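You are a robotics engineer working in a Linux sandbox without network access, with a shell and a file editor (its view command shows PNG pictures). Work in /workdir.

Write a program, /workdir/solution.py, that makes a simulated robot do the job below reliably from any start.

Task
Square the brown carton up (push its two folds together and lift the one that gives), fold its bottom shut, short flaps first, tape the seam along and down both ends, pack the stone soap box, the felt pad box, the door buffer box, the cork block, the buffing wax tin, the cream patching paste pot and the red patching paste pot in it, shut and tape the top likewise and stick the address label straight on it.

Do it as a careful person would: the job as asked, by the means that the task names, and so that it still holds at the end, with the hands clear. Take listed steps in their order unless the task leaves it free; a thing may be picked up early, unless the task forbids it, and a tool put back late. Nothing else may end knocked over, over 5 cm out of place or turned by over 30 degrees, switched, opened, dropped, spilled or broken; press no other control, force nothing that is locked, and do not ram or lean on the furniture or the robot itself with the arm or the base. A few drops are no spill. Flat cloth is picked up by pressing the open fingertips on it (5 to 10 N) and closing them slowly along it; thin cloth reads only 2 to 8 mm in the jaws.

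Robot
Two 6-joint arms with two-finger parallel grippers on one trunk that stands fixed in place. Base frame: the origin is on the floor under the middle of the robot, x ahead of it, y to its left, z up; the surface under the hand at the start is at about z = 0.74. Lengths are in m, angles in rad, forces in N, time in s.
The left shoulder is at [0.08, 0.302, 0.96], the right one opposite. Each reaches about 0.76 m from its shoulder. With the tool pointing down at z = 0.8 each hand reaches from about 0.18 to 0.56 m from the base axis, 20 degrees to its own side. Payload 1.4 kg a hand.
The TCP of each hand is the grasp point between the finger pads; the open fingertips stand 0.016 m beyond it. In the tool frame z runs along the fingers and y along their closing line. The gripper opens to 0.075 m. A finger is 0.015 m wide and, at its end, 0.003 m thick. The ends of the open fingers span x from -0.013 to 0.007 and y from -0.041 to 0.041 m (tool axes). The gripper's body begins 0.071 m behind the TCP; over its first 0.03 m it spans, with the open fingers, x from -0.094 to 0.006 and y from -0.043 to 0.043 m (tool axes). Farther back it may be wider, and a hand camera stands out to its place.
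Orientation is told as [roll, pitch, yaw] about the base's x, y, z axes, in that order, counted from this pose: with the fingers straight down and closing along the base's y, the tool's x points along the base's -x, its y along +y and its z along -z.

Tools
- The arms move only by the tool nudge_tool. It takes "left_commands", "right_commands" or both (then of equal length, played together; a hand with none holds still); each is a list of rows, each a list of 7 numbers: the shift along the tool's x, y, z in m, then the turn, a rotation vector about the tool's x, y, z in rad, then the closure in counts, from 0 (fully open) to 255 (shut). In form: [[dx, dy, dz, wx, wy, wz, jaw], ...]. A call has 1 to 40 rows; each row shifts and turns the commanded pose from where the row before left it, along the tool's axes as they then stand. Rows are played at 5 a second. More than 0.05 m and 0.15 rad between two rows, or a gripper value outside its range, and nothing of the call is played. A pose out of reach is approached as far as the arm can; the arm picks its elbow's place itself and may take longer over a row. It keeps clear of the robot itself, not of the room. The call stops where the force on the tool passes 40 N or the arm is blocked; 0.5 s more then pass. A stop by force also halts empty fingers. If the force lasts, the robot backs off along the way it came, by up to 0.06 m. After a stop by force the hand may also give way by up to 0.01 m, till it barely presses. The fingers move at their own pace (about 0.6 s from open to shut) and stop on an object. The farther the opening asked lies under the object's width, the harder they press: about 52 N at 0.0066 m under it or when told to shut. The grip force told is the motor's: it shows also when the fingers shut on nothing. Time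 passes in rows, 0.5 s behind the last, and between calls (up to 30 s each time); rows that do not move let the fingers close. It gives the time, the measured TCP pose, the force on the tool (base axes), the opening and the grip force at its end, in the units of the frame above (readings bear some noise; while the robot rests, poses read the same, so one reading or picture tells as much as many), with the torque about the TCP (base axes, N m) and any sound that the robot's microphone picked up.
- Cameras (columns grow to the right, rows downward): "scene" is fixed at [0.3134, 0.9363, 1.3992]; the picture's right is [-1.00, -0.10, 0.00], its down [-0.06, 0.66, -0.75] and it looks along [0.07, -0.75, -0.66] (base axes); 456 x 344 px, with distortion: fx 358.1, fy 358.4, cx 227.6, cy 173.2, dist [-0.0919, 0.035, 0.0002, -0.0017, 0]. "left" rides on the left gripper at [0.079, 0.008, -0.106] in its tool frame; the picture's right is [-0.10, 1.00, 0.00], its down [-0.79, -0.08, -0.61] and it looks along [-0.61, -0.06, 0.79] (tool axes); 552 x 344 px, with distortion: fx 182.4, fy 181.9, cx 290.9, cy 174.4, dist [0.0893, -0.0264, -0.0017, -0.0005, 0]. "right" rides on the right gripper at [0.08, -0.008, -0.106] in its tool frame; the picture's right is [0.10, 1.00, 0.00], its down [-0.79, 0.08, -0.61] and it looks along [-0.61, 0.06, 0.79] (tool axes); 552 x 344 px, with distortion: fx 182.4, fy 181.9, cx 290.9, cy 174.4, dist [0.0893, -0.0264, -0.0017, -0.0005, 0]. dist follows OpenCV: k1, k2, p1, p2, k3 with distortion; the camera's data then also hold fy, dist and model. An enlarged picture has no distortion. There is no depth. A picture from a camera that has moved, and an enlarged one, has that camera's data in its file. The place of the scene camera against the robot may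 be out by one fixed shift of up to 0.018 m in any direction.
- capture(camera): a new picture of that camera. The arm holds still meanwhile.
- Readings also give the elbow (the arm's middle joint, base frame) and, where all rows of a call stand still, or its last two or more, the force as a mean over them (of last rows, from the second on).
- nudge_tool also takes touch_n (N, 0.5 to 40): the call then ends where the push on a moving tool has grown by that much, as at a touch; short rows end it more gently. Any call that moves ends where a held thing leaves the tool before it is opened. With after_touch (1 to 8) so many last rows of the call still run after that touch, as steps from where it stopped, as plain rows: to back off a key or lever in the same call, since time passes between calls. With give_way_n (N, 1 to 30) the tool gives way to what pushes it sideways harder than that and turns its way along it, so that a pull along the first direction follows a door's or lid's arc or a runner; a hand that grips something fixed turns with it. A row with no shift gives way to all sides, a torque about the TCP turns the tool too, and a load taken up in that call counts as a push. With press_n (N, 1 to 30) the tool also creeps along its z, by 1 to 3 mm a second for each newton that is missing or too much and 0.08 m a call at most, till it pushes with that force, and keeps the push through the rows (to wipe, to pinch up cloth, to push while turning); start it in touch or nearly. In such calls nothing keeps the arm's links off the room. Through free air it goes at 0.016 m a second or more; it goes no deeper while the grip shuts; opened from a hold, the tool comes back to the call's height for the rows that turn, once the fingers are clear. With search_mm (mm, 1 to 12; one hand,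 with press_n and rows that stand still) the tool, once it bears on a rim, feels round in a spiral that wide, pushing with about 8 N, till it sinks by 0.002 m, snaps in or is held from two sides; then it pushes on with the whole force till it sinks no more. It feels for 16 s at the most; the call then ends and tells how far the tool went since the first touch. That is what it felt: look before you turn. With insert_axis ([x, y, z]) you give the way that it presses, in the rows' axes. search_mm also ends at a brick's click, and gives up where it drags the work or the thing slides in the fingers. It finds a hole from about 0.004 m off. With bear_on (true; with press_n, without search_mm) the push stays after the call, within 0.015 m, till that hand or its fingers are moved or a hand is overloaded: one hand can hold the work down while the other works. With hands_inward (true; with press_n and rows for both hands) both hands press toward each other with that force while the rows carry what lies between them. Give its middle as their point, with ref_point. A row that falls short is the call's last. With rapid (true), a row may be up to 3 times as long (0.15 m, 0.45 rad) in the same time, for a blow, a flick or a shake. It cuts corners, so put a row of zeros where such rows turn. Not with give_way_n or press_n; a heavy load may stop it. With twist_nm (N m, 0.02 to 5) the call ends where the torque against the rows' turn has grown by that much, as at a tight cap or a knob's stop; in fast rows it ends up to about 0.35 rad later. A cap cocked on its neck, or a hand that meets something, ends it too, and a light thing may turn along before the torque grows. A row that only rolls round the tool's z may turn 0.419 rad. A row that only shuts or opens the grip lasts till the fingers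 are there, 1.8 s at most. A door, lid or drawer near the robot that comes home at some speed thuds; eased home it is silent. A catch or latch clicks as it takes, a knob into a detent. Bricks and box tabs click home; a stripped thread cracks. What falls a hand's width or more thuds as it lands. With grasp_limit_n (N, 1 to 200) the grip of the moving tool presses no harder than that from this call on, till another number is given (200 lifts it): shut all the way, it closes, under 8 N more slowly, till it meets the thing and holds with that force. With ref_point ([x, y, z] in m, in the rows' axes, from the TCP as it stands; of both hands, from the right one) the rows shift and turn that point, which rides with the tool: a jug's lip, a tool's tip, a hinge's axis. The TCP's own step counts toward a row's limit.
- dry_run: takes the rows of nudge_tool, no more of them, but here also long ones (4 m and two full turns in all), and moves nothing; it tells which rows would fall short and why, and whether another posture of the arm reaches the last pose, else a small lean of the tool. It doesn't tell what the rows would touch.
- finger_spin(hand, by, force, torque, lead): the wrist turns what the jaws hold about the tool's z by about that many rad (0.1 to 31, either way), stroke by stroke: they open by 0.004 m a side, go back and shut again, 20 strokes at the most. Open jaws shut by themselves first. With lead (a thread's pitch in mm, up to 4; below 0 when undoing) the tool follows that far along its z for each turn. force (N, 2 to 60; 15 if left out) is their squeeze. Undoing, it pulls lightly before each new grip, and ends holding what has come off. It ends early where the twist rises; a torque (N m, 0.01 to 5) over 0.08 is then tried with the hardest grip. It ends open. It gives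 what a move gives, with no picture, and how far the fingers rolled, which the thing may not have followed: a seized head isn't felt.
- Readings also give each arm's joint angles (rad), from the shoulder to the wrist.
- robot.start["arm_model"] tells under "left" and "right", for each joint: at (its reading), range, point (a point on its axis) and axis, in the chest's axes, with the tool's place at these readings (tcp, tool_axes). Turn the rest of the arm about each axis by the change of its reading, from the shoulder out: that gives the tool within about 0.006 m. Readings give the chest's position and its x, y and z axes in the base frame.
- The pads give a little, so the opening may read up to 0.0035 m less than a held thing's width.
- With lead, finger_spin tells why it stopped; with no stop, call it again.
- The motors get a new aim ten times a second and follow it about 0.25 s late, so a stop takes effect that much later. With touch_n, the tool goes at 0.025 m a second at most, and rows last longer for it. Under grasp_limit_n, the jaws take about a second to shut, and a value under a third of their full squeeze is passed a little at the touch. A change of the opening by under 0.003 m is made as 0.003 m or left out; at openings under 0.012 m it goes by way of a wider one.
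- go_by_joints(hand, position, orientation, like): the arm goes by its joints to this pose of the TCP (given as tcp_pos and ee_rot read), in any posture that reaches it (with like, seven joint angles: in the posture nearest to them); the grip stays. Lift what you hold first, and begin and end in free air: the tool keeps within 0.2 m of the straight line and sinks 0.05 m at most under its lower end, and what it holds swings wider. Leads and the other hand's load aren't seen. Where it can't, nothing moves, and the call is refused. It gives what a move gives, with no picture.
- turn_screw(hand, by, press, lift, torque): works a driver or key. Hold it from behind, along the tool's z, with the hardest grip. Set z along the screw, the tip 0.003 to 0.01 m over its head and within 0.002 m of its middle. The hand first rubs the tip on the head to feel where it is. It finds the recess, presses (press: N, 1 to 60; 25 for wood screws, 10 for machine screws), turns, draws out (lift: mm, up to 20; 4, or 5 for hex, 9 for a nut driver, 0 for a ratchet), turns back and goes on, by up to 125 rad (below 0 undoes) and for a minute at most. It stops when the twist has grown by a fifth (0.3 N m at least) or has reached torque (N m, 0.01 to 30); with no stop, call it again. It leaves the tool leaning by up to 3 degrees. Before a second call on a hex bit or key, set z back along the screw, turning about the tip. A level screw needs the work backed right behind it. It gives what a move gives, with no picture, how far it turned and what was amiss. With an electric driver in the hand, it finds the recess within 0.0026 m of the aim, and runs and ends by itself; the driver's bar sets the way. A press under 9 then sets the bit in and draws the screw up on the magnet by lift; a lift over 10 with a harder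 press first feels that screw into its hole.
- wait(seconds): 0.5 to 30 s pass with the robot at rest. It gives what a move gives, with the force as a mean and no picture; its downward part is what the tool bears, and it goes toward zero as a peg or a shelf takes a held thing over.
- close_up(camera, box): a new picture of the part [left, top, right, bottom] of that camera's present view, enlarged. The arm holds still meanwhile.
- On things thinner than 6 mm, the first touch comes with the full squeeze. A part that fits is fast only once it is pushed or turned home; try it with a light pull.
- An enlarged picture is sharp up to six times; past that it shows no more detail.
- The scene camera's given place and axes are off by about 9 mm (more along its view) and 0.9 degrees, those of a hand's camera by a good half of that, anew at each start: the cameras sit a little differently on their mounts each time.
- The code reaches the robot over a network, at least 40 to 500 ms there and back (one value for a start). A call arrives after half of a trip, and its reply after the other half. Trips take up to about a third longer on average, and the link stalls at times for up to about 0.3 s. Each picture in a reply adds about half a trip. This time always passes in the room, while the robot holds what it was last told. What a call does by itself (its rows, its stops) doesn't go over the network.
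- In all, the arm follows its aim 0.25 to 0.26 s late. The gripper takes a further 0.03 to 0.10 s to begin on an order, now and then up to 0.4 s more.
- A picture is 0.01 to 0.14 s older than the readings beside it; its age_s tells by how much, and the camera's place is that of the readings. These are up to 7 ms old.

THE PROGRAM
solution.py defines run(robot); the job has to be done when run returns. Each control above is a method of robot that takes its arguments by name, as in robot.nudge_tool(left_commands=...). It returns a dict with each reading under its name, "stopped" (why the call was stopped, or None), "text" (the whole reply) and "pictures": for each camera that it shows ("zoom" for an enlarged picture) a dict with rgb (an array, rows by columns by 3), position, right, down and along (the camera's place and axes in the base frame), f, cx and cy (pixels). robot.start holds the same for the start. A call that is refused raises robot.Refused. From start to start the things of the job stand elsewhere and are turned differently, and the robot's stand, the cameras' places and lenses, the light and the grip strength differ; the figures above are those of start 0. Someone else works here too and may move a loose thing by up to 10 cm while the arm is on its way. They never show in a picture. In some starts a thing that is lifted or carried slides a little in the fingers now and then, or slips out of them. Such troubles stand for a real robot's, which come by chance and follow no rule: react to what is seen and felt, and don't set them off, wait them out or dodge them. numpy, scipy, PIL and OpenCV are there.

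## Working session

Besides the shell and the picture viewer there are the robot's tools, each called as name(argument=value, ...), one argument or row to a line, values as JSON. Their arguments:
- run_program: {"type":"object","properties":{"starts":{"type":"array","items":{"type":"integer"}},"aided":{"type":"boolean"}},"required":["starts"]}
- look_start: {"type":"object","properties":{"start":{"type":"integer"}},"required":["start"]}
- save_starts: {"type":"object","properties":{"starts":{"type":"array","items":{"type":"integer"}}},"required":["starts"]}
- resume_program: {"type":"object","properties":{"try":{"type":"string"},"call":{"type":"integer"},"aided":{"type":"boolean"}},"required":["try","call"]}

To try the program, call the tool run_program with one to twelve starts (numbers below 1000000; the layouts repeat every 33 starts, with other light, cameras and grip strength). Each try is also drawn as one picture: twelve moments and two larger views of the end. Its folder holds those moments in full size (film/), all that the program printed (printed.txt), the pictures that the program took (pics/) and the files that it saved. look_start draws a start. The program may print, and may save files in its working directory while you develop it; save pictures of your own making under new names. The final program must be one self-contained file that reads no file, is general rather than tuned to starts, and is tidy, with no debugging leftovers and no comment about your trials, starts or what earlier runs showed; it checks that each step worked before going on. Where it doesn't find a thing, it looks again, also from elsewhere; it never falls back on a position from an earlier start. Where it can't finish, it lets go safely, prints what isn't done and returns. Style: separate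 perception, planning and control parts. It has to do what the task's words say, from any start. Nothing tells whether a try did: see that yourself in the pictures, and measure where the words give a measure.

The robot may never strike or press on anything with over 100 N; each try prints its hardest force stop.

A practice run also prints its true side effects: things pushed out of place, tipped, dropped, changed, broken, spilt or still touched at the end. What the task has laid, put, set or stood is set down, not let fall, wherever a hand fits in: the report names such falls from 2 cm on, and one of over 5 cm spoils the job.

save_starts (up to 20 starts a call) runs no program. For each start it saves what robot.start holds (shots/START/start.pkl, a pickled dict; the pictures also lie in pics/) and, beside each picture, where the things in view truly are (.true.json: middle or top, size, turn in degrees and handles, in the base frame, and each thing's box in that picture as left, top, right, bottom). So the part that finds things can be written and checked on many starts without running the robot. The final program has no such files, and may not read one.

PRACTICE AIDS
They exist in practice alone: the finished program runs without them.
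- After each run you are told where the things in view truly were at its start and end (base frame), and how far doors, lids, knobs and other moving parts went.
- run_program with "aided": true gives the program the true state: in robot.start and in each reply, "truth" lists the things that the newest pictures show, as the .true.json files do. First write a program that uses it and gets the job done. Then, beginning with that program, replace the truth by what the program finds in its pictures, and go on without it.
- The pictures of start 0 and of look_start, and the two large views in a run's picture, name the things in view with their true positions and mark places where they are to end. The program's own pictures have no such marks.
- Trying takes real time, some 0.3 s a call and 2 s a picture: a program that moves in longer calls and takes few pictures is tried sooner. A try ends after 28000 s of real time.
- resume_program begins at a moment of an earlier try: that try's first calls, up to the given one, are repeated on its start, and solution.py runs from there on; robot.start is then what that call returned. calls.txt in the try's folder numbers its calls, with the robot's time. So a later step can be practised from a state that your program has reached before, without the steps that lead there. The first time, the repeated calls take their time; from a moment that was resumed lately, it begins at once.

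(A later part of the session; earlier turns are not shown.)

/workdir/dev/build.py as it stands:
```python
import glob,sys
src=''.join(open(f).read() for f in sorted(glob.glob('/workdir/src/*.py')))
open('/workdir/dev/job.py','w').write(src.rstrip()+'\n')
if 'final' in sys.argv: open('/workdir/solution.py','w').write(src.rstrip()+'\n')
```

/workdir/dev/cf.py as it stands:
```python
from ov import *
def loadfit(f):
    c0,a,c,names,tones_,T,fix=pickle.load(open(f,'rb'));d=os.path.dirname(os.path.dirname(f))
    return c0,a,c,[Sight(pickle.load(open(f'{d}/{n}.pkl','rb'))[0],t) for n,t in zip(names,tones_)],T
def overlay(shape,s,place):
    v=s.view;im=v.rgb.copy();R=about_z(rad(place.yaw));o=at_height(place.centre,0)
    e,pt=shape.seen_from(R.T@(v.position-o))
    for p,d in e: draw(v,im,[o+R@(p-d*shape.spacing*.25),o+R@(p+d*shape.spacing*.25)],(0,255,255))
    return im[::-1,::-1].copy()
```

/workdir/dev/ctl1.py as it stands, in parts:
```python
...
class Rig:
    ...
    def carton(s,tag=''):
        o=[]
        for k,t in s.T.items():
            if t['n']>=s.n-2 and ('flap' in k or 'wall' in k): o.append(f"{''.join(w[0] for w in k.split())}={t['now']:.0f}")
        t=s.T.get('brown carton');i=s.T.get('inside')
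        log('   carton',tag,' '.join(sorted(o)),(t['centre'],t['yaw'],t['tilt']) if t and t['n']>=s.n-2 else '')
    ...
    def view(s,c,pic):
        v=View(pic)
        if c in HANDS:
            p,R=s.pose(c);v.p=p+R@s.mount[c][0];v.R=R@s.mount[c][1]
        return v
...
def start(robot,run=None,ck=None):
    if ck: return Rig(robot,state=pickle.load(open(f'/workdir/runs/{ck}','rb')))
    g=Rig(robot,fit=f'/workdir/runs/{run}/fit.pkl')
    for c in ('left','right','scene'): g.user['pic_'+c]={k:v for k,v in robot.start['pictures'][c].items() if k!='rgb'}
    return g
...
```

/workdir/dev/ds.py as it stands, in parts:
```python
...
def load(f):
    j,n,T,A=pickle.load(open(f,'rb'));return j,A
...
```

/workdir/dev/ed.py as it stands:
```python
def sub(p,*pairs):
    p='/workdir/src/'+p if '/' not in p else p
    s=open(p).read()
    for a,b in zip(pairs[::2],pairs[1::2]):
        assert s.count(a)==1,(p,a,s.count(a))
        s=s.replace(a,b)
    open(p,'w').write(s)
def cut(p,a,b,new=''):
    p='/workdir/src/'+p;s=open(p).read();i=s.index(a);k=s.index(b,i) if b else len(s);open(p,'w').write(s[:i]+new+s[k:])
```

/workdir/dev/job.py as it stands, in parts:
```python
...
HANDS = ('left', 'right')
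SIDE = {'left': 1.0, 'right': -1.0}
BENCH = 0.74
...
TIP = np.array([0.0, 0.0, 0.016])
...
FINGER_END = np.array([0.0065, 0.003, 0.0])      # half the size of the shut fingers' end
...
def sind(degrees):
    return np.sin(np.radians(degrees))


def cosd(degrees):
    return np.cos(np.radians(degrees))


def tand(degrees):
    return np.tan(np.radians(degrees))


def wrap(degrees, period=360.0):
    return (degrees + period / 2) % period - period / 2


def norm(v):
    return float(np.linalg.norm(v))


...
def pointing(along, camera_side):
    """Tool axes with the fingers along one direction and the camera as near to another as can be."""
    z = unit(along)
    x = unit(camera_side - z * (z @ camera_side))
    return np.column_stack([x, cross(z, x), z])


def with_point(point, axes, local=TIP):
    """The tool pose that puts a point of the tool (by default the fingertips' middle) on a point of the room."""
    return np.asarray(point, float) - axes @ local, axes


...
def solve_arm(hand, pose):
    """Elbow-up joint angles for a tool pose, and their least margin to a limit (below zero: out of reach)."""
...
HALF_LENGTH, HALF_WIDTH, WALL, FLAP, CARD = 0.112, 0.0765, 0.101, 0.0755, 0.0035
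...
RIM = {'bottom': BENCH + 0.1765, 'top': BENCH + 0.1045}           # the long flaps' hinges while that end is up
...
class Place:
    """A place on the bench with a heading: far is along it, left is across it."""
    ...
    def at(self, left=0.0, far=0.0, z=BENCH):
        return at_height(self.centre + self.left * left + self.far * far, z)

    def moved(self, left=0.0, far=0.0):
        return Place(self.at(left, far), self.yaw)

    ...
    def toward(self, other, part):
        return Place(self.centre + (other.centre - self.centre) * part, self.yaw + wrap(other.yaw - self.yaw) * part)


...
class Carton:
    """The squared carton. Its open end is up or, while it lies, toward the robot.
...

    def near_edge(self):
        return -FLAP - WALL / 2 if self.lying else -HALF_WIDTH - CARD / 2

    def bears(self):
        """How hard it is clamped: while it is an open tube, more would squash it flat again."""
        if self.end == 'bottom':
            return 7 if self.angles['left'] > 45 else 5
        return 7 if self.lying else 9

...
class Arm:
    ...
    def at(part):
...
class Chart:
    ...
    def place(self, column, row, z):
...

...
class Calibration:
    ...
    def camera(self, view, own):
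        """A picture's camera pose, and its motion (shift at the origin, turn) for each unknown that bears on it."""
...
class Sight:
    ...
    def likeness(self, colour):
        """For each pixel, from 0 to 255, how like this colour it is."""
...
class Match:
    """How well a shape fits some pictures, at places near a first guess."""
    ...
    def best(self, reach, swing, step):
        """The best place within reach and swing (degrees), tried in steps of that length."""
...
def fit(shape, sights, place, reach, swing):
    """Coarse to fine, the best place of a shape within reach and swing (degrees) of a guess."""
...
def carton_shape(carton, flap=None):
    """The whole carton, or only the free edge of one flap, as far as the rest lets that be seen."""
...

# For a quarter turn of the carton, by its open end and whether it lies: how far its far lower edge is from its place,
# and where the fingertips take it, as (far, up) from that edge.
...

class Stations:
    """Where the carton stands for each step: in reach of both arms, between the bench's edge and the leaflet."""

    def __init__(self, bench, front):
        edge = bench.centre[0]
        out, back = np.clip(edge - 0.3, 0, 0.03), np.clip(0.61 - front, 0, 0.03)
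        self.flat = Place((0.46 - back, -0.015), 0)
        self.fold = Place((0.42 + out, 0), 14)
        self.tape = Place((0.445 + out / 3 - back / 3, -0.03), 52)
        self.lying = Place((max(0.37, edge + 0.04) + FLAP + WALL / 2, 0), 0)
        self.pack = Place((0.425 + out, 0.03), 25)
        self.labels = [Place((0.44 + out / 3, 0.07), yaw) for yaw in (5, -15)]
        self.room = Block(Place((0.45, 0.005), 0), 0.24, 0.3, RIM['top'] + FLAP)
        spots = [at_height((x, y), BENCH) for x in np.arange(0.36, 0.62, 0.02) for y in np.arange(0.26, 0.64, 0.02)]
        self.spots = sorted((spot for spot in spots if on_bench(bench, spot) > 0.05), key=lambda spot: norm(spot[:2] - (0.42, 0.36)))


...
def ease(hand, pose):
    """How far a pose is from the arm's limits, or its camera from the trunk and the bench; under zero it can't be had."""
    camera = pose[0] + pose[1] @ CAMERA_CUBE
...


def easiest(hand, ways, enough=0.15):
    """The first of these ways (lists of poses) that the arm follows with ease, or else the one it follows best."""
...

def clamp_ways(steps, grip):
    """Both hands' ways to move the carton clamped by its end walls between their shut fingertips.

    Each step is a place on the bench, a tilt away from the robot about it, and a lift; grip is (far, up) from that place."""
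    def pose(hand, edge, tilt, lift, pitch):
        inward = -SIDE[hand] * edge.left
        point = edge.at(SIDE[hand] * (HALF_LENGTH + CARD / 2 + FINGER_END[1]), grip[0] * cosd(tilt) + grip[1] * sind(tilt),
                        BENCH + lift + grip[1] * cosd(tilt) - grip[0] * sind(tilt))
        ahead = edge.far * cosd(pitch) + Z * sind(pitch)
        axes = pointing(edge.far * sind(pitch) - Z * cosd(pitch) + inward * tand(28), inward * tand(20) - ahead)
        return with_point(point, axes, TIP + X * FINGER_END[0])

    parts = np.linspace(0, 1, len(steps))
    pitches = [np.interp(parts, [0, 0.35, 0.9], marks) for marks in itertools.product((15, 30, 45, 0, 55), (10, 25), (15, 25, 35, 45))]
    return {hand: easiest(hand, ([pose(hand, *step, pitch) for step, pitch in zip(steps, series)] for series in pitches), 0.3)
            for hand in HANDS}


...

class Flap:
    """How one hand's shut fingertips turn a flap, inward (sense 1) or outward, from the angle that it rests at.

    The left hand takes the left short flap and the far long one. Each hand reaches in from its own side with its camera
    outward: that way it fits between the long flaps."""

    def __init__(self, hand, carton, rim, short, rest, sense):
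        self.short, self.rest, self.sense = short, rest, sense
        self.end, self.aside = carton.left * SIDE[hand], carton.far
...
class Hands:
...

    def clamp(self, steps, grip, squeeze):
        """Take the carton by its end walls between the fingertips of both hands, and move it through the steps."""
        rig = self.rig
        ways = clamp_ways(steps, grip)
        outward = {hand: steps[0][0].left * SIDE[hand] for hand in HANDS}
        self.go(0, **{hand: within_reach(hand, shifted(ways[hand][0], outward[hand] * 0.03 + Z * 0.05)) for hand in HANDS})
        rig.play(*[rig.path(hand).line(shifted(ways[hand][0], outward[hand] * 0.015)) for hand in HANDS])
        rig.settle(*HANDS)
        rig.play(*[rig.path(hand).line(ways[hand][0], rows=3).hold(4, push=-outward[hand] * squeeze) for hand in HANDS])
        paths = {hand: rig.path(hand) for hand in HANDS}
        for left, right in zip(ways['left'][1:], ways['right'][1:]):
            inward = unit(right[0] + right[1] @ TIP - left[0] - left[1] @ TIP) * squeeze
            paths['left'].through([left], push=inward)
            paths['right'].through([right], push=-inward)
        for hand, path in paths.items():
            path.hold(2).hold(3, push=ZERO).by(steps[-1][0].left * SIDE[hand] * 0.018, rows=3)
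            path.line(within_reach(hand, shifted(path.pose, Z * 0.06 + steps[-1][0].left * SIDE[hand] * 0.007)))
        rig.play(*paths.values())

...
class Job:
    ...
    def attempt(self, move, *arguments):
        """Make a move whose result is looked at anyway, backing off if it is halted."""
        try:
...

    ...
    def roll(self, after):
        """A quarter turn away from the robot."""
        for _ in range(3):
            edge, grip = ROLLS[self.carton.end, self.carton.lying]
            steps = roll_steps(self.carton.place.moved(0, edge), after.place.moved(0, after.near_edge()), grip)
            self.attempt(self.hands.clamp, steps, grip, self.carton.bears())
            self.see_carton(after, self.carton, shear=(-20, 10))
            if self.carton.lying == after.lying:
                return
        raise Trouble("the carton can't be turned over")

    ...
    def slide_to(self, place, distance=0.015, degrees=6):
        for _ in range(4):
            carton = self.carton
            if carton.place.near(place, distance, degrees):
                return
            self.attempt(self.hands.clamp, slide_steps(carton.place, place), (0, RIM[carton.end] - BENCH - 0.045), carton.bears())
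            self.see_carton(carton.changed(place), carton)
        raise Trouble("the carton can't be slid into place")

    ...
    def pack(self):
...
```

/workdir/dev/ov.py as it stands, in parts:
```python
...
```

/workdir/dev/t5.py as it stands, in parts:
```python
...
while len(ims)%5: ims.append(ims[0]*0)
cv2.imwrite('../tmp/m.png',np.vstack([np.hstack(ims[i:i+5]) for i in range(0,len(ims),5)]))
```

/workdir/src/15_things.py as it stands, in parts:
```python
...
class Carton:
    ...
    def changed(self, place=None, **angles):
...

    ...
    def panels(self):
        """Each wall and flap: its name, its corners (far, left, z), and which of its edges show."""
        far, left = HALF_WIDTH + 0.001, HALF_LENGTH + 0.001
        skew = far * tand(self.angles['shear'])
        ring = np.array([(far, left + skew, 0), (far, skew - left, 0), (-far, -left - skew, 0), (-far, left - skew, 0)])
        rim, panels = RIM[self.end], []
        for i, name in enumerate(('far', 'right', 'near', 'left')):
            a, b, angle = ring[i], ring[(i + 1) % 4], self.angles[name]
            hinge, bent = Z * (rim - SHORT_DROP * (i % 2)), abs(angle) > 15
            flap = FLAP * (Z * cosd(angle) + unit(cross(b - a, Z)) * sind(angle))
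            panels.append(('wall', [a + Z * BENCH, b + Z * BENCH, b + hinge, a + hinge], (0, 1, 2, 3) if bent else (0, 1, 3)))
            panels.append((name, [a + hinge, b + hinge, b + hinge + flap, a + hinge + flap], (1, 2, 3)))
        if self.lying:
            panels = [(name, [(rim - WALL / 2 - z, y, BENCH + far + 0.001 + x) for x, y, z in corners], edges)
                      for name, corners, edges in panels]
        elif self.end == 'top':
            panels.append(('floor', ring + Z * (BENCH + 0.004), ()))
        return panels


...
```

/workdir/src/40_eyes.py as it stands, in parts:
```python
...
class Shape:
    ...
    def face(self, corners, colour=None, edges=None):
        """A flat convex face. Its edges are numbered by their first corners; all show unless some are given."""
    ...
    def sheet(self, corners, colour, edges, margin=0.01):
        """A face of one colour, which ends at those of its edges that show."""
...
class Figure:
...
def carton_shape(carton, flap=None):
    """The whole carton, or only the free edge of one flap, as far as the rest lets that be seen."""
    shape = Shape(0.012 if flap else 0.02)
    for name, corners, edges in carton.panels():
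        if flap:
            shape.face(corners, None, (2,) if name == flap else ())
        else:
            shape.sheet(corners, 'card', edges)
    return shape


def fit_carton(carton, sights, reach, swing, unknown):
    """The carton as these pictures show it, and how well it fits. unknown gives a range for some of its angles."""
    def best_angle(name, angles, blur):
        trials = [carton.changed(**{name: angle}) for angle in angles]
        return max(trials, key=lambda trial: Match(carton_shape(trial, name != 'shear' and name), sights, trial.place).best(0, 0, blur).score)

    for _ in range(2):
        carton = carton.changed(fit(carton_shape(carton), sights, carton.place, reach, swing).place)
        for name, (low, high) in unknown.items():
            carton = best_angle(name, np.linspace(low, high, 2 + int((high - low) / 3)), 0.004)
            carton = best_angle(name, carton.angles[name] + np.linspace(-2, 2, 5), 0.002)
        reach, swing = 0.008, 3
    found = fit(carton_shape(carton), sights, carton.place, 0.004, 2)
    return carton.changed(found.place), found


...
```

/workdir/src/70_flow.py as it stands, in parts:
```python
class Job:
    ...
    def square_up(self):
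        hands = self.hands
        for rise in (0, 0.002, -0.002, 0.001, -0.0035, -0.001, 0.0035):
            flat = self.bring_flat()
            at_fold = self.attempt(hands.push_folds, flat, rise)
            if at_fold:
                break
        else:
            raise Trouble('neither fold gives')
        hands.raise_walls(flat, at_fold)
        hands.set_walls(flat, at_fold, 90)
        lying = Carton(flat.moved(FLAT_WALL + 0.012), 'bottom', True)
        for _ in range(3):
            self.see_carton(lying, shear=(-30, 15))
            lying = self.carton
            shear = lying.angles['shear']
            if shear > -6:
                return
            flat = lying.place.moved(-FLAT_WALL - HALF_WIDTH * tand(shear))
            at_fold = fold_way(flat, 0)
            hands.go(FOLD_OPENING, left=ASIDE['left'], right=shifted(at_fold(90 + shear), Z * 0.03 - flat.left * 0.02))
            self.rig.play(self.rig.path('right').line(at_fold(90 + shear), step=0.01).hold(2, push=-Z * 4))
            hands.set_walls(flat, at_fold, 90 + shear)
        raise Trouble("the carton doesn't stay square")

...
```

```bash
cd /workdir/dev; python3 - <<'E'
from ed import *
cut('50_planning.py','# For a quarter turn of the carton','class Stations','''# For a quarter turn of the carton, by its open end and whether it lies: where the fingertips hold it so that it comes to
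# hang the right way up, as (far, up) from its place before the turn and after it.
ROLLS = {('bottom', True): ((-0.039, 0.072), (-0.006, 0.165)), ('bottom', False): ((-0.057, 0.108), (-0.018, 0.135)),
         ('top', True): ((-0.041, 0.07), (-0.008, 0.095))}


''')
cut('50_planning.py','def clamp_ways','class Flap','''def clamp_ways(steps):
    """Both hands' ways to carry the carton clamped by its end walls; each step is a place and a height between them.

    Only a corner of each hand's shut fingertips touches, so that the carton swings freely on them."""
    def pose(hand, place, height, pitch):
        inward, ahead = -SIDE[hand] * place.left, place.far * cosd(pitch) + Z * sind(pitch)
        axes = pointing(place.far * sind(pitch) - Z * cosd(pitch) + inward * tand(28), inward * tand(18) - ahead)
        point = place.at(SIDE[hand] * (HALF_LENGTH + CARD / 2 + FINGER_END[1]), 0, BENCH + height)
        return with_point(point, axes, TIP + X * FINGER_END[0])

    return {hand: easiest(hand, ([pose(hand, *step, pitch) for step in steps] for pitch in (15, 25, 5, 35, -5, 42)), 0.2)
            for hand in HANDS}


def carry_steps(start, first, end, last, top):
    """Up from the first height to the top one, across, and down to the last."""
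    across = 2 + int(max(norm(end.centre - start.centre) / 0.012, abs(wrap(end.yaw - start.yaw)) / 4))
    return ([(start, height) for height in np.arange(first, top, 0.008)] +
            [(start.toward(end, part), top) for part in np.linspace(0, 1, across)] +
            [(end, height) for height in (top, top, *np.arange(top, last - 0.002, -0.005))])


def slide_steps(carton, end):
    """Bottom up, the carton hangs by its walls' upper edges. Top up, it is held low and the arms only ease its weight."""
    height = RIM[carton.end] - BENCH - (0.017 if carton.end == 'bottom' else 0.04)
    return carry_steps(carton.place, height, end, height, height + 0.02)


def roll_steps(carton, end):
    (far, first), (far_after, last) = ROLLS[carton.end, carton.lying]
    return carry_steps(carton.place.moved(0, far), first, end.moved(0, far_after), last, np.hypot(first, last) + 0.02)


''')
sub('50_planning.py',"        self.lying = Place((max(0.37, edge + 0.04) + FLAP + WALL / 2, 0), 0)\n        self.pack = Place((0.425 + out, 0.03), 25)\n",
"        self.pack = Place((0.425 + out, 0.03), 25)\n        self.lying = self.pack.moved(0, 0.025)\n")
sub('15_things.py',"""    def near_edge(self):
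        return -FLAP - WALL / 2 if self.lying else -HALF_WIDTH - CARD / 2

""","")
sub('60_job.py',"def clamp(self, steps, grip, squeeze):","def clamp(self, steps, squeeze):","clamp_ways(steps, grip)","clamp_ways(steps)")
sub('70_flow.py',"""            edge, grip = ROLLS[self.carton.end, self.carton.lying]
            steps = roll_steps(self.carton.place.moved(0, edge), after.place.moved(0, after.near_edge()), grip)
            self.attempt(self.hands.clamp, steps, grip, self.carton.bears())
""","""            self.attempt(self.hands.clamp, roll_steps(self.carton, after.place), self.carton.bears())
""","slide_steps(carton.place, place), (0, RIM[carton.end] - BENCH - 0.045), carton.bears())","slide_steps(carton, place), carton.bears())")
E
python3 build.py; cat > t_p.py <<'E'
from job import *
def rep(nm,steps):
    w=clamp_ways(steps);o=nm
    for h in HANDS:
        m=[ease(h,p) for p in w[h]];i=int(np.argmin(m));z=w[h][0][1][:,2]
        o+=' | %s %.2f @%d/%d p%.0f %s'%(h,min(m),i,len(m),np.degrees(np.arctan2(z@steps[0][0].far,-z[2])),np.degrees(solve_arm(h,w[h][i])[0]).round())
    print(o)
for edge,front in ((0.24,0.7),(0.34,0.7),(0.2,0.585)):
    S=Stations(Place((edge,0),0),front)
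    rep('T1',roll_steps(Carton(S.flat.moved(0.087),'bottom',True),S.fold))
    rep('s1',slide_steps(Carton(S.fold,'bottom',False),S.tape))
    rep('T2',roll_steps(Carton(S.tape,'bottom',False),S.lying))
    rep('T3',roll_steps(Carton(S.lying,'top',True),S.pack))
    rep('s2',slide_steps(Carton(S.pack,'top',False),S.tape))
    rep('s3',slide_steps(Carton(S.tape,'top',False),S.labels[1]))
E
python3 t_p.py
```

```text
T1 | left 0.64 @17/35 p15 [ 2. 17. 95. 51. 63. 18.] | right 0.51 @24/35 p15 [13. 30. 77. 59. 62. 14.]
s1 | left 0.28 @13/21 p15 [ 41.  -1. 122.  30. 105. 102.] | right -0.03 @13/21 p42 [  9.  70.  14.  86.  42. -33.]
T2 | left 0.11 @0/36 p5 [ 47.   8. 132.  13.  98. 111.] | right 0.20 @11/36 p42 [  5.  50.  49.  77.  41. -40.]
T3 | left 0.61 @0/23 p15 [ 17.  10. 140.   0.  79.  57.] | right 0.50 @10/23 p15 [17. 46. 64. 59. 60.  7.]
s2 | left 0.28 @10/18 p15 [ 41.  11. 135.   6. 105. 102.] | right 0.22 @10/18 p42 [  9.  64.  48.  59.  42. -33.]
s3 | left 0.28 @0/28 p15 [ 41.  14. 136.   1. 105. 102.] | right 0.22 @3/28 p42 [  9.  64.  48.  59.  42. -33.]
T1 | left 0.64 @17/35 p15 [ 2. 17. 95. 51. 63. 18.] | right 0.42 @24/35 p15 [12. 38. 65. 64. 61. 14.]
s1 | left 0.30 @13/21 p15 [ 40.   1. 121.  30. 104. 101.] | right -0.12 @13/21 p42 [  9.  70.  14.  86.  42. -33.]
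T2 | left 0.13 @0/36 p5 [ 45.  10. 130.  13.  98. 110.] | right 0.13 @11/36 p42 [  5.  54.  41.  80.  41. -40.]
T3 | left 0.73 @0/23 p15 [ 15.  16. 133.   2.  78.  55.] | right 0.22 @10/23 p15 [16. 56. 47. 67. 60.  5.]
s2 | left 0.30 @10/18 p15 [ 40.  12. 133.   6. 104. 101.] | right 0.12 @10/18 p42 [  9.  68.  39.  63.  42. -33.]
s3 | left 0.30 @0/28 p15 [ 40.  16. 135.   1. 104. 101.] | right 0.12 @3/28 p42 [  9.  68.  39.  63.  42. -33.]
T1 | left 0.67 @17/35 p15 [  2.  12. 102.  50.  63.  18.] | right 0.51 @24/35 p15 [13. 30. 77. 59. 62. 14.]
s1 | left 0.27 @13/21 p15 [ 42.  -2. 123.  31. 105. 103.] | right 0.05 @13/21 p42 [ 10.  61.  30.  78.  42. -33.]
T2 | left 0.10 @0/36 p-5 [ 43.   8. 135.   9.  88. 112.] | right 0.24 @11/36 p42 [  5.  47.  54.  74.  41. -40.]
T3 | left 0.61 @0/23 p15 [ 17.  10. 140.   0.  79.  57.] | right 0.50 @10/23 p15 [17. 46. 64. 59. 60.  7.]
s2 | left 0.27 @10/18 p15 [ 42.  10. 136.   6. 105. 103.] | right 0.31 @10/18 p42 [ 10.  61.  53.  56.  42. -33.]
s3 | left 0.27 @0/28 p15 [ 42.  13. 138.   1. 105. 103.] | right 0.31 @3/28 p42 [ 10.  61.  53.  56.  42. -33.]
```

```bash
cd /workdir/dev; python3 - <<'E'
from ed import *
sub('50_planning.py',"(15, 25, 5, 35, -5, 42)","(15, 25, 5, 35, -5, 45, 55)")
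E
python3 build.py; python3 t_p.py | grep -v 'T1\|T3' | cut -d'|' -f1,3; cat > t_fl.py <<'E'
from cf import *
import glob
for f in sorted(glob.glob('../runs/08[457]_*/v/fit_*.pk')):
    c0,a,c,names,tones_,T,fix=pickle.load(open(f,'rb'))
    ws=[(v['n'],v['now'] if 'back' not in k else 180-v['now']) for k,v in T.items() if k.endswith('wall')]
    print(f[8:],c.end,c.lying,list(a[2]),{k:round(v) for k,v in c.angles.items() if v},'W',max(ws)[1],[ (k[:5],round(v['now'])) for k,v in T.items() if 'bottom flap' in k and abs(v['now'])>5])
E
python3 t_fl.py | cut -c1-190
```

```text
s1 | right 0.37 @13/21 p55 [  7.  49.  58.  54.  32. -33.]
T2 | right 0.27 @11/36 p45 [  4.  47.  54.  72.  39. -41.]
s2 | right 0.31 @10/18 p45 [  9.  61.  54.  53.  40. -33.]
s3 | right 0.31 @3/28 p45 [  9.  61.  54.  53.  40. -33.]
s1 | right 0.27 @13/21 p55 [  7.  53.  51.  57.  32. -33.]
T2 | right 0.22 @11/36 p45 [  4.  51.  48.  75.  39. -41.]
s2 | right 0.21 @10/18 p45 [  9.  65.  47.  57.  40. -34.]
s3 | right 0.21 @3/28 p45 [  9.  65.  47.  57.  40. -34.]
s1 | right 0.45 @13/21 p55 [  7.  47.  62.  51.  33. -33.]
T2 | right 0.31 @11/36 p45 [  4.  45.  59.  70.  39. -40.]
s2 | right 0.39 @10/18 p45 [  9.  58.  59.  51.  40. -33.]
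s3 | right 0.39 @3/28 p45 [  9.  58.  59.  51.  40. -33.]
084_start33/v/fit_134_1.pk bottom True ['shear'] {'shear': 3} W 92.4 []
084_start33/v/fit_144_1.pk bottom False ['shear'] {'shear': -3} W 89.7 []
084_start33/v/fit_144_2.pk bottom True [] {'shear': 3} W 89.7 []
084_start33/v/fit_154_1.pk bottom False ['shear'] {'shear': 0} W 80.5 []
084_start33/v/fit_154_2.pk bottom True [] {'shear': 3} W 80.5 []
084_start33/v/fit_157_3.pk bottom False ['shear'] {'shear': 0} W 80.5 []
084_start33/v/fit_157_4.pk bottom True [] {'shear': 3} W 80.5 []
084_start33/v/fit_167_1.pk bottom False ['shear'] {'shear': 0} W 80.4 []
084_start33/v/fit_167_2.pk bottom True [] {'shear': 3} W 80.4 []
084_start33/v/fit_170_3.pk bottom False ['shear'] {'shear': 0} W 80.4 []
084_start33/v/fit_170_4.pk bottom True [] {'shear': 3} W 80.4 []
084_start33/v/fit_174_5.pk bottom False ['shear'] {'shear': 0} W 80.4 []
084_start33/v/fit_174_6.pk bottom True [] {'shear': 3} W 80.4 []
084_start36/v/fit_126_1.pk bottom True ['shear'] {'shear': 2} W 92.4 []
084_start36/v/fit_136_1.pk bottom False ['shear'] {'shear': -2} W 91.7 []
084_start36/v/fit_136_2.pk bottom True [] {'shear': 2} W 91.7 []
084_start36/v/fit_146_1.pk bottom False ['shear'] {'shear': -12} W 77.5 []
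084_start36/v/fit_146_2.pk bottom True [] {'shear': 2} W 77.5 []
084_start36/v/fit_149_3.pk bottom False ['shear'] {'shear': 0} W 77.5 []
084_start36/v/fit_149_4.pk bottom True [] {'shear': 2} W 77.5 []
084_start36/v/fit_153_5.pk bottom False ['shear'] {'shear': 0} W 77.5 []
084_start36/v/fit_153_6.pk bottom True [] {'shear': 2} W 77.5 []
084_start36/v/fit_163_1.pk bottom False ['shear'] {'shear': 0} W 77.5 []
084_start36/v/fit_163_2.pk bottom True [] {'shear': 2} W 77.5 []
084_start36/v/fit_166_3.pk bottom False ['shear'] {'shear': -6} W 77.5 []
084_start36/v/fit_166_4.pk bottom True [] {'shear': 2} W 77.5 []
084_start36/v/fit_169_5.pk bottom False ['shear'] {'shear': 0} W 77.5 []
084_start36/v/fit_169_6.pk bottom True [] {'shear': 2} W 77.5 []
084_start39/v/fit_144_1.pk bottom True ['shear'] {'shear': 2} W 92.4 []
084_start39/v/fit_154_1.pk bottom False ['shear'] {'shear': 0} W 82.8 []
084_start39/v/fit_154_2.pk bottom True [] {'shear': 2} W 82.8 []
084_start39/v/fit_164_1.pk bottom False ['shear'] {'shear': 2} W 77.6 []
084_start39/v/fit_164_2.pk bottom True [] {'shear': 2} W 77.6 []
084_start39/v/fit_167_3.pk bottom False ['shear'] {'shear': 0} W 77.6 []
084_start39/v/fit_167_4.pk bottom True [] {'shear': 2} W 77.6 []
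084_start39/v/fit_177_1.pk bottom False ['shear'] {'shear': 0} W 78.9 []
084_start39/v/fit_177_2.pk bottom True [] {'shear': 2} W 78.9 []
084_start39/v/fit_180_3.pk bottom False ['shear'] {'shear': 1} W 78.9 []
084_start39/v/fit_180_4.pk bottom True [] {'shear': 2} W 78.9 []
084_start39/v/fit_183_5.pk bottom False ['shear'] {'shear': 0} W 78.9 []
084_start39/v/fit_183_6.pk bottom True [] {'shear': 2} W 78.9 []
084_start43/v/fit_108_1.pk bottom True ['shear'] {'shear': 3} W 92.4 []
084_start43/v/fit_118_1.pk bottom False ['shear'] {'shear': -2} W 90.9 []
084_start43/v/fit_118_2.pk bottom True [] {'shear': 3} W 90.9 []
084_start43/v/fit_121_3.pk bottom False ['shear'] {'shear': 0} W 90.9 []
084_start43/v/fit_121_4.pk bottom True [] {'shear': 3} W 90.9 []
084_start43/v/fit_131_1.pk bottom False ['shear'] {'shear': 0} W 78.8 []
084_start43/v/fit_131_2.pk bottom True [] {'shear': 3} W 78.8 []
084_start43/v/fit_134_3.pk bottom False ['shear'] {'shear': -4} W 78.8 []
084_start43/v/fit_134_4.pk bottom True [] {'shear': 3} W 78.8 []
085_start44/v/fit_109_1.pk bottom True ['shear'] {'shear': 3} W 92.4 []
085_start44/v/fit_119_1.pk bottom False ['shear'] {'shear': 0} W 88.6 []
085_start44/v/fit_119_2.pk bottom True ['shear'] {'shear': 4} W 88.6 []
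085_start44/v/fit_119_3.pk bottom False ['shear'] {'shear': -1} W 88.6 []
085_start44/v/fit_119_4.pk bottom True ['shear'] {'shear': 1} W 88.6 []
085_start44/v/fit_128_1.pk bottom False [] {'shear': -1} W 92.6 []
085_start44/v/fit_128_2.pk bottom False [] {'shear': -1} W 92.6 []
085_start44/v/fit_146_1.pk bottom False ['left', 'right'] {'shear': -1, 'left': 3, 'right': 89} W 91.5 [('right', 92), ('left ', 93)]
085_start44/v/fit_162_1.pk bottom False ['left', 'right'] {'shear': -1, 'left': 91, 'right': 90} W 91.2 [('right', 92), ('left ', 93)]
085_start44/v/fit_171_1.pk bottom False [] {'shear': -1, 'left': 91, 'right': 90} W 87.4 [('right', 92), ('left ', 93)]
085_start44/v/fit_171_2.pk bottom False [] {'shear': -1, 'left': 91, 'right': 90} W 87.4 [('right', 92), ('left ', 93)]
085_start44/v/fit_180_1.pk bottom False [] {'shear': -1, 'left': 91, 'right': 90} W 87.4 [('right', 91), ('left ', 92)]
085_start44/v/fit_180_2.pk bottom False [] {'shear': -1, 'left': 91, 'right': 90} W 87.4 [('right', 91), ('left ', 92)]
085_start44/v/fit_189_1.pk bottom False [] {'shear': -1, 'left': 91, 'right': 90} W 87.4 [('right', 91), ('left ', 92)]
085_start44/v/fit_189_2.pk bottom False [] {'shear': -1, 'left': 91, 'right': 90} W 87.4 [('right', 91), ('left ', 92)]
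085_start44/v/fit_198_1.pk bottom False [] {'shear': -1, 'left': 91, 'right': 90} W 87.4 [('right', 91), ('left ', 92)]
085_start44/v/fit_198_2.pk bottom False [] {'shear': -1, 'left': 91, 'right': 90} W 87.4 [('right', 91), ('left ', 92)]
085_start49/v/fit_099_1.pk bottom True ['shear'] {'shear': 2} W 92.4 []
085_start49/v/fit_109_1.pk bottom False ['shear'] {'shear': 2} W 76.6 []
085_start49/v/fit_109_2.pk bottom True ['shear'] {'shear': -2} W 76.6 []
085_start49/v/fit_109_3.pk bottom False ['shear'] {'shear': 11} W 76.6 []
085_start49/v/fit_109_4.pk bottom True ['shear'] {'shear': -2} W 76.6 []
085_start49/v/fit_112_5.pk bottom False ['shear'] {'shear': -3} W 76.6 []
085_start49/v/fit_112_6.pk bottom True ['shear'] {'shear': -12} W 76.6 []
085_start49/v/fit_122_1.pk bottom False ['shear'] {'shear': 0} W 73.9 []
085_start49/v/fit_122_2.pk bottom True ['shear'] {'shear': -12} W 73.9 []
085_start49/v/fit_122_3.pk bottom False ['shear'] {'shear': 0} W 73.9 []
085_start49/v/fit_122_4.pk bottom True ['shear'] {'shear': -12} W 73.9 []
085_start49/v/fit_125_5.pk bottom False ['shear'] {'shear': -1} W 73.9 []
085_start49/v/fit_125_6.pk bottom True ['shear'] {'shear': -11} W 73.9 []
085_start49/v/fit_150_1.pk bottom False ['left', 'right'] {'shear': -1, 'left': 76, 'right': 98} W 37.7 []
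085_start49/v/fit_150_2.pk bottom False ['left', 'right'] {'shear': -1, 'left': 1, 'right': 86} W 37.7 []
085_start49/v/fit_153_3.pk bottom False ['left', 'right'] {'shear': -1, 'left': 89, 'right': -2} W 37.7 []
085_start49/v/fit_153_4.pk bottom False ['left', 'right'] {'shear': -1, 'left': 3, 'right': 63} W 37.7 []
085_start49/v/fit_156_5.pk bottom False ['left', 'right'] {'shear': -1, 'left': 2, 'right': 85} W 37.7 []
085_start49/v/fit_156_6.pk bottom False ['left', 'right'] {'shear': -1, 'left': 2, 'right': 117} W 37.7 []
085_start51/v/fit_119_1.pk bottom True ['shear'] {'shear': 4} W 92.4 []
085_start51/v/fit_129_1.pk bottom False ['shear'] {'shear': 0} W 77.2 []
085_start51/v/fit_129_2.pk bottom True ['shear'] {'shear': -15} W 77.2 []
085_start51/v/fit_129_3.pk bottom False ['shear'] {'shear': 6} W 77.2 []
085_start51/v/fit_129_4.pk bottom True ['shear'] {'shear': 3} W 77.2 []
085_start51/v/fit_132_5.pk bottom False ['shear'] {'shear': 0} W 77.2 []
085_start51/v/fit_132_6.pk bottom True ['shear'] {'shear': -9} W 77.2 []
085_start51/v/fit_132_7.pk bottom False ['shear'] {'shear': -2} W 77.2 []
085_start51/v/fit_132_8.pk bottom True ['shear'] {'shear': 2} W 77.2 []
085_start51/v/fit_135_10.pk bottom True ['shear'] {'shear': 5} W 77.2 []
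085_start51/v/fit_135_11.pk bottom False ['shear'] {'shear': 1} W 77.2 []
085_start51/v/fit_135_12.pk bottom True ['shear'] {'shear': 3} W 77.2 []
085_start51/v/fit_135_9.pk bottom False ['shear'] {'shear': 1} W 77.2 []
085_start55/v/fit_121_1.pk bottom True ['shear'] {'shear': 4} W 92.4 []
085_start55/v/fit_130_1.pk bottom False ['shear'] {'shear': -1} W 92.2 []
085_start55/v/fit_130_2.pk bottom True ['shear'] {'shear': 2} W 92.2 []
085_start55/v/fit_130_3.pk bottom False ['shear'] {'shear': -1} W 92.2 []
085_start55/v/fit_130_4.pk bottom True ['shear'] {'shear': 0} W 92.2 []
085_start55/v/fit_139_1.pk bottom False ['shear'] {'shear': -1} W 81.1 []
085_start55/v/fit_139_2.pk bottom True ['shear'] {'shear': -15} W 81.1 []
085_start55/v/fit_165_1.pk bottom False ['left', 'right'] {'shear': -1, 'left': -1, 'right': 99} W 43.0 []
085_start55/v/fit_165_2.pk bottom False ['left', 'right'] {'shear': -1, 'left': 1, 'right': 12} W 43.0 []
085_start55/v/fit_168_3.pk bottom False ['left', 'right'] {'shear': -1, 'left': 113, 'right': 15} W 43.0 []
085_start55/v/fit_168_4.pk bottom False ['left', 'right'] {'shear': -1, 'left': 1, 'right': 46} W 43.0 []
085_start55/v/fit_171_5.pk bottom False ['left', 'right'] {'shear': -1, 'left': 1, 'right': 105} W 43.0 []
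085_start55/v/fit_171_6.pk bottom False ['left', 'right'] {'shear': -1, 'left': 90, 'right': 48} W 43.0 []
087_start59/v/fit_121_1.pk bottom True ['shear'] {'shear': 4} W 92.4 []
087_start59/v/fit_131_1.pk bottom False ['shear'] {'shear': 1} W 98.5 []
087_start59/v/fit_131_2.pk bottom True ['shear'] {'shear': 4} W 98.5 []
087_start59/v/fit_147_1.pk bottom False ['left', 'right'] {'shear': 1, 'left': 90, 'right': 90} W 92.3 [('right', 92), ('left ', 94)]
087_start59/v/fit_155_1.pk bottom False [] {'shear': 1, 'left': 90, 'right': 90} W 87.4 [('right', 92), ('left ', 93)]
087_start59/v/fit_155_2.pk bottom False [] {'shear': 1, 'left': 90, 'right': 90} W 87.4 [('right', 92), ('left ', 93)]
087_start59/v/fit_164_1.pk bottom False [] {'shear': 1, 'left': 90, 'right': 90} W 87.4 [('right', 92), ('left ', 93)]
087_start59/v/fit_164_2.pk bottom False [] {'shear': 1, 'left': 90, 'right': 90} W 87.4 [('right', 92), ('left ', 93)]
087_start59/v/fit_173_1.pk bottom False [] {'shear': 1, 'left': 90, 'right': 90} W 87.4 [('right', 92), ('left ', 93)]
087_start59/v/fit_173_2.pk bottom False [] {'shear': 1, 'left': 90, 'right': 90} W 87.4 [('right', 92), ('left ', 93)]
087_start59/v/fit_182_1.pk bottom False [] {'shear': 1, 'left': 90, 'right': 90} W 87.4 [('right', 92), ('left ', 93)]
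087_start59/v/fit_182_2.pk bottom False [] {'shear': 1, 'left': 90, 'right': 90} W 87.4 [('right', 92), ('left ', 93)]
087_start60/v/fit_122_1.pk bottom True ['shear'] {'shear': 2} W 92.4 []
087_start60/v/fit_132_1.pk bottom False ['shear'] {'shear': 7} W 99.8 []
087_start60/v/fit_132_2.pk bottom True ['shear'] {'shear': 2} W 99.8 []
087_start60/v/fit_140_1.pk bottom False [] {'shear': 7} W 89.6 []
087_start60/v/fit_140_2.pk bottom False [] {'shear': 7} W 89.6 []
087_start60/v/fit_157_1.pk bottom False ['left', 'right'] {'shear': 7, 'left': 88, 'right': 91} W 89.5 [('right', 94), ('left ', 94)]
087_start60/v/fit_166_1.pk bottom False [] {'shear': 7, 'left': 88, 'right': 91} W 89.0 [('right', 94), ('left ', 94)]
087_start60/v/fit_166_2.pk bottom False [] {'shear': 7, 'left': 88, 'right': 91} W 89.0 [('right', 94), ('left ', 94)]
087_start60/v/fit_166_3.pk bottom False [] {'shear': 7, 'left': 88, 'right': 91} W 89.0 [('right', 94), ('left ', 94)]
087_start60/v/fit_166_4.pk bottom False [] {'shear': 7, 'left': 88, 'right': 91} W 89.0 [('right', 94), ('left ', 94)]
087_start60/v/fit_175_1.pk bottom False [] {'shear': 7, 'left': 88, 'right': 91} W 87.4 [('right', 94), ('left ', 93)]
087_start60/v/fit_175_2.pk bottom False [] {'shear': 7, 'left': 88, 'right': 91} W 87.4 [('right', 94), ('left ', 93)]
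087_start60/v/fit_184_1.pk bottom False [] {'shear': 7, 'left': 88, 'right': 91} W 88.7 [('right', 93), ('left ', 93)]
087_start60/v/fit_184_2.pk bottom False [] {'shear': 7, 'left': 88, 'right': 91} W 88.7 [('right', 93), ('left ', 93)]
087_start60/v/fit_193_1.pk bottom False [] {'shear': 7, 'left': 88, 'right': 91} W 89.0 [('right', 93), ('left ', 93)]
087_start60/v/fit_193_2.pk bottom False [] {'shear': 7, 'left': 88, 'right': 91} W 89.0 [('right', 93), ('left ', 93)]
087_start62/v/fit_097_1.pk bottom True ['shear'] {'shear': 3} W 92.4 []
087_start62/v/fit_107_1.pk bottom False ['shear'] {'shear': -1} W 85.1 []
087_start62/v/fit_107_2.pk bottom True ['shear'] {'shear': 1} W 85.1 []
087_start62/v/fit_107_3.pk bottom False ['shear'] {'shear': 0} W 85.1 []
087_start62/v/fit_107_4.pk bottom True ['shear'] {'shear': 3} W 85.1 []
087_start62/v/fit_117_1.pk bottom False ['shear'] {'shear': 0} W 65.0 []
087_start62/v/fit_117_2.pk bottom True ['shear'] {'shear': 3} W 65.0 []
087_start62/v/fit_117_3.pk bottom False ['shear'] {'shear': 0} W 65.0 []
087_start62/v/fit_117_4.pk bottom True ['shear'] {'shear': 3} W 65.0 []
087_start62/v/fit_120_5.pk bottom False ['shear'] {'shear': 1} W 65.0 []
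087_start62/v/fit_120_6.pk bottom True ['shear'] {'shear': 3} W 65.0 []
087_start62/v/fit_129_1.pk bottom False [] {'shear': 1} W 75.6 []
087_start62/v/fit_129_2.pk bottom False [] {'shear': 1} W 75.6 []
087_start62/v/fit_155_1.pk bottom False ['left', 'right'] {'shear': 1, 'left': 90, 'right': 117} W 45.2 []
087_start62/v/fit_155_2.pk bottom False ['left', 'right'] {'shear': 1, 'left': 38, 'right': 32} W 45.2 []
087_start62/v/fit_158_3.pk bottom False ['left', 'right'] {'shear': 1, 'left': 31, 'right': 19} W 45.2 []
087_start62/v/fit_158_4.pk bottom False ['left', 'right'] {'shear': 1, 'left': 5, 'right': 33} W 45.2 []
087_start62/v/fit_161_5.pk bottom False ['left', 'right'] {'shear': 1, 'left': 60, 'right': 51} W 45.2 []
087_start62/v/fit_161_6.pk bottom False ['left', 'right'] {'shear': 1, 'left': 99, 'right': 15} W 45.2 []
087_start65/v/fit_102_1.pk bottom True ['shear'] {'shear': 0} W 92.4 []
087_start65/v/fit_112_1.pk bottom False ['shear'] {'shear': -2} W 86.3 []
087_start65/v/fit_112_2.pk bottom True ['shear'] {'shear': 0} W 86.3 []
087_start65/v/fit_112_3.pk bottom False ['shear'] {'shear': 0} W 86.3 []
087_start65/v/fit_112_4.pk bottom True ['shear'] {'shear': 0} W 86.3 []
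087_start65/v/fit_121_1.pk bottom False ['shear'] {'shear': -1} W 65.9 []
087_start65/v/fit_121_2.pk bottom True ['shear'] {'shear': -1} W 65.9 []
087_start65/v/fit_121_3.pk bottom False ['shear'] {'shear': 0} W 65.9 []
087_start65/v/fit_121_4.pk bottom True ['shear'] {'shear': -5} W 65.9 []
087_start65/v/fit_124_5.pk bottom False ['shear'] {'shear': -1} W 65.9 []
087_start65/v/fit_124_6.pk bottom True ['shear'] {'shear': 0} W 65.9 []
087_start65/v/fit_133_1.pk bottom False [] {'shear': -1} W 88.6 []
087_start65/v/fit_133_2.pk bottom False [] {'shear': -1} W 88.6 []
087_start65/v/fit_150_1.pk bottom False ['left', 'right'] {'shear': -1, 'left': 69, 'right': 91} W 88.5 [('left ', 94), ('right', 94)]
087_start65/v/fit_162_1.pk bottom False ['left', 'right'] {'shear': -1, 'left': 69, 'right': 92} W 88.5 [('left ', 95), ('right', 94)]
087_start65/v/fit_175_1.pk bottom False ['left', 'right'] {'shear': -1, 'left': 68, 'right': 91} W 88.4 [('left ', 95), ('right', 94)]
```

```bash
cd /workdir/dev; python3 - <<'E'
from ed import *
sub('15_things.py',"""        far, left = HALF_WIDTH + 0.001, HALF_LENGTH + 0.001
        skew = far * tand(self.angles['shear'])
""","""        left = HALF_LENGTH + 0.001
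        far, skew = HALF_WIDTH * cosd(self.angles['shear']) + 0.001, HALF_WIDTH * sind(self.angles['shear'])
""")
sub('70_flow.py',"HALF_WIDTH * tand(shear)","HALF_WIDTH * sind(shear)")
E
python3 build.py; cat > t_fl.py <<'E'
from cf import *
ims=[]
for f in ['085_start44/v/fit_146_1.pk','087_start65/v/fit_150_1.pk','087_start59/v/fit_147_1.pk']:
    c0,a,c,S,T=loadfit('../runs/'+f)
    c=c.changed(left=93,right=93);c=c.changed(fit(carton_shape(c),S,c.place,0.01,3).place)
    for name in('left',):
      for s in S:
        o=[]
        for ang in [0,4,*range(60,110,3)]:
            t=c.changed(**{name:ang});m=Match(carton_shape(t,name),[s],t.place);o.append('%d'%(100*m.best(0,0,0.002).edges)+('' if len(m.parts[0][1])>4 else '*'))
        print(f[:11],name,s.view.camera[0],' '.join(o))
    ims.append(np.hstack([cv2.resize(overlay(carton_shape(c),s,c.place),(552,420)) for s in S]))
cv2.imwrite('../tmp/m.png',np.vstack(ims[:2])[...,::-1])
E
python3 t_fl.py
```

```text
085_start44 left l 5 15 13 40 47 36 12 12 11 12 8 39 64 23 7 3 8 5 7
085_start44 left r 16 17 0* 0* 0* 0* 0* -40* -40* -40* -40* -40* -40* -40* -40* -40* -40* -40* -40*
087_start65 left l 24 23 10 15 48 64 53 13 10 14 10 15 61 48 14 8 6 6 6
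087_start65 left r 16 13 -2* 0* 0* 0* 0* -40* -40* -40* -40* -40* -40* -40* -40* -40* -40* -40* -40*
087_start59 left l 6 5 17 16 22 10 12 13 12 17 5 26 67 36 11 12 14 15 6
087_start59 left r 21 20 16* 9* 29* 23* 25* -40* -40* -40* -40* -40* -40* -40* -40* -40* -40* -40* -40*
```

View /workdir/tmp/m.png

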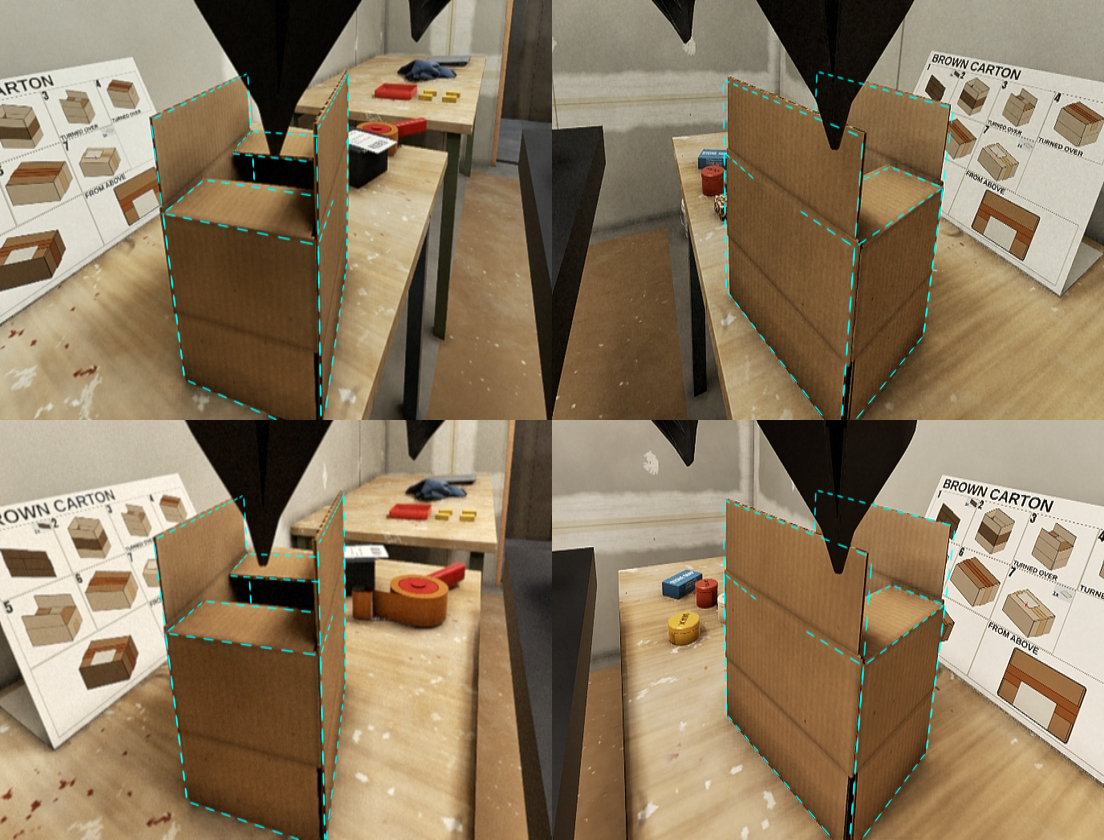

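```bash
cd /workdir/dev; python3 - <<'E'
from ed import *
sub('40_eyes.py',"""        if flap:
            shape.face(corners, None, (2,) if name == flap else ())
        else:
            shape.sheet(corners, 'card', edges)
""","""        if not flap:
            shape.sheet(corners, 'card', edges)
            continue
        shape.face(corners, None, (2,) if name == flap else ())
        if name == flap:
            a, b, c, d = np.array(corners)
            shape.patches['card'] = [a + (b - a) * part + (d - a) * out for part in np.linspace(0.1, 0.9, 7) for out in (0.75, 0.88)]
""","""            carton = best_angle(name, np.linspace(low, high, 2 + int((high - low) / 3)), 0.004)
            carton = best_angle(name, carton.angles[name] + np.linspace(-2, 2, 5), 0.002)
""","""            carton = best_angle(name, np.arange(low, high + 1, 2))
""","def best_angle(name, angles, blur):","def best_angle(name, angles):","best(0, 0, blur).score","best(0, 0, 0.003).score",
"or only the free edge of one flap, as far","or only one flap's free edge and the card just inside it, as far")
E
python3 build.py; cat > t_fl.py <<'E'
from cf import *
import time
for f in ['085_start44/v/fit_146_1.pk','085_start44/v/fit_162_1.pk','087_start65/v/fit_150_1.pk','087_start65/v/fit_162_1.pk','087_start59/v/fit_147_1.pk','087_start60/v/fit_157_1.pk']:
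    c0,a,c,S,T=loadfit('../runs/'+f);t=time.time()
    c,F=fit_carton(c0.changed(shear=0),S,*a);print(f,{k:round(v) for k,v in c.angles.items() if v},round(F.edges,2),round(time.time()-t,1))
for f in ['084_start36/v/fit_146_1.pk','085_start49/v/fit_109_3.pk','087_start59/v/fit_131_1.pk','087_start65/v/fit_121_3.pk','085_start55/v/fit_139_1.pk','085_start44/v/fit_119_3.pk']:
    c0,a,c,S,T=loadfit('../runs/'+f)
    ws=[(v['n'],v['now'] if 'back' not in k else 180-v['now']) for k,v in T.items() if k.endswith('wall')]
    print(f,max(ws)[1],[(s,round(fit(carton_shape(c0.changed(shear=s)),S,c0.place,.08,30).score,2)) for s in (-24,-16,-8,0,8,16)])
E
python3 t_fl.py
```

```text
085_start44/v/fit_146_1.pk {'left': 90, 'right': 90} 0.56 1.1
085_start44/v/fit_162_1.pk {'left': 90, 'right': 90} 0.56 1.1
087_start65/v/fit_150_1.pk {'left': 92, 'right': 92} 0.6 1.1
087_start65/v/fit_162_1.pk {'left': 92, 'right': 92} 0.58 1.1
087_start59/v/fit_147_1.pk {'left': 90, 'right': 90} 0.56 1.1
087_start60/v/fit_157_1.pk {'left': 66, 'right': 92} 0.57 1.1
084_start36/v/fit_146_1.pk 77.5 [(-24, np.float64(0.3)), (-16, np.float64(0.31)), (-8, np.float64(0.3)), (0, np.float64(0.36)), (8, np.float64(0.33)), (16, np.float64(0.3))]
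085_start49/v/fit_109_3.pk 76.6 [(-24, np.float64(0.33)), (-16, np.float64(0.29)), (-8, np.float64(0.35)), (0, np.float64(0.37)), (8, np.float64(0.38)), (16, np.float64(0.36))]
087_start59/v/fit_131_1.pk 98.5 [(-24, np.float64(0.58)), (-16, np.float64(0.59)), (-8, np.float64(0.57)), (0, np.float64(0.6)), (8, np.float64(0.73)), (16, np.float64(0.58))]
087_start65/v/fit_121_3.pk 65.9 [(-24, np.float64(0.59)), (-16, np.float64(0.51)), (-8, np.float64(0.42)), (0, np.float64(0.44)), (8, np.float64(0.43)), (16, np.float64(0.4))]
085_start55/v/fit_139_1.pk 81.1 [(-24, np.float64(0.54)), (-16, np.float64(0.56)), (-8, np.float64(0.64)), (0, np.float64(0.56)), (8, np.float64(0.54)), (16, np.float64(0.54))]
085_start44/v/fit_119_3.pk 88.6 [(-24, np.float64(0.55)), (-16, np.float64(0.55)), (-8, np.float64(0.59)), (0, np.float64(0.74)), (8, np.float64(0.59)), (16, np.float64(0.58))]
```

```bash
cd /workdir/dev; cat > t_fl.py <<'E'
from cf import *
ims=[]
for f in ['087_start60/v/fit_157_1.pk','087_start65/v/fit_150_1.pk']:
    c0,a,c,S,T=loadfit('../runs/'+f)
    c=c.changed(left=93,right=93,shear=0);c=c.changed(fit(carton_shape(c),S,c.place,0.02,5).place)
    o=[]
    for ang in range(60,104,3):
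        t=c.changed(left=ang);m=Match(carton_shape(t,'left'),S,t.place).best(0,0,0.003);o.append('%d:%d/%d'%(ang,100*m.edges,100*m.colours))
    print(' '.join(o))
    ims.append(np.hstack([cv2.resize(x,(552,420)) for x in (overlay(carton_shape(c),S[0],c.place),np.dstack([S[0].likeness('card')]*3)[::-1,::-1])]))
cv2.imwrite('../tmp/m.png',np.vstack(ims[:2])[...,::-1])
E
python3 t_fl.py
```

```text
60:9/50 63:11/17 66:56/151 69:63/22 72:43/21 75:1/20 78:0/21 81:0/27 84:-4/40 87:7/54 90:59/69 93:27/70 96:-3/68 99:-7/66 102:-5/63
60:11/56 63:14/20 66:42/20 69:63/21 72:54/21 75:4/20 78:0/16 81:3/20 84:-1/35 87:5/47 90:46/62 93:40/68 96:2/69 99:-2/68 102:-5/63
```

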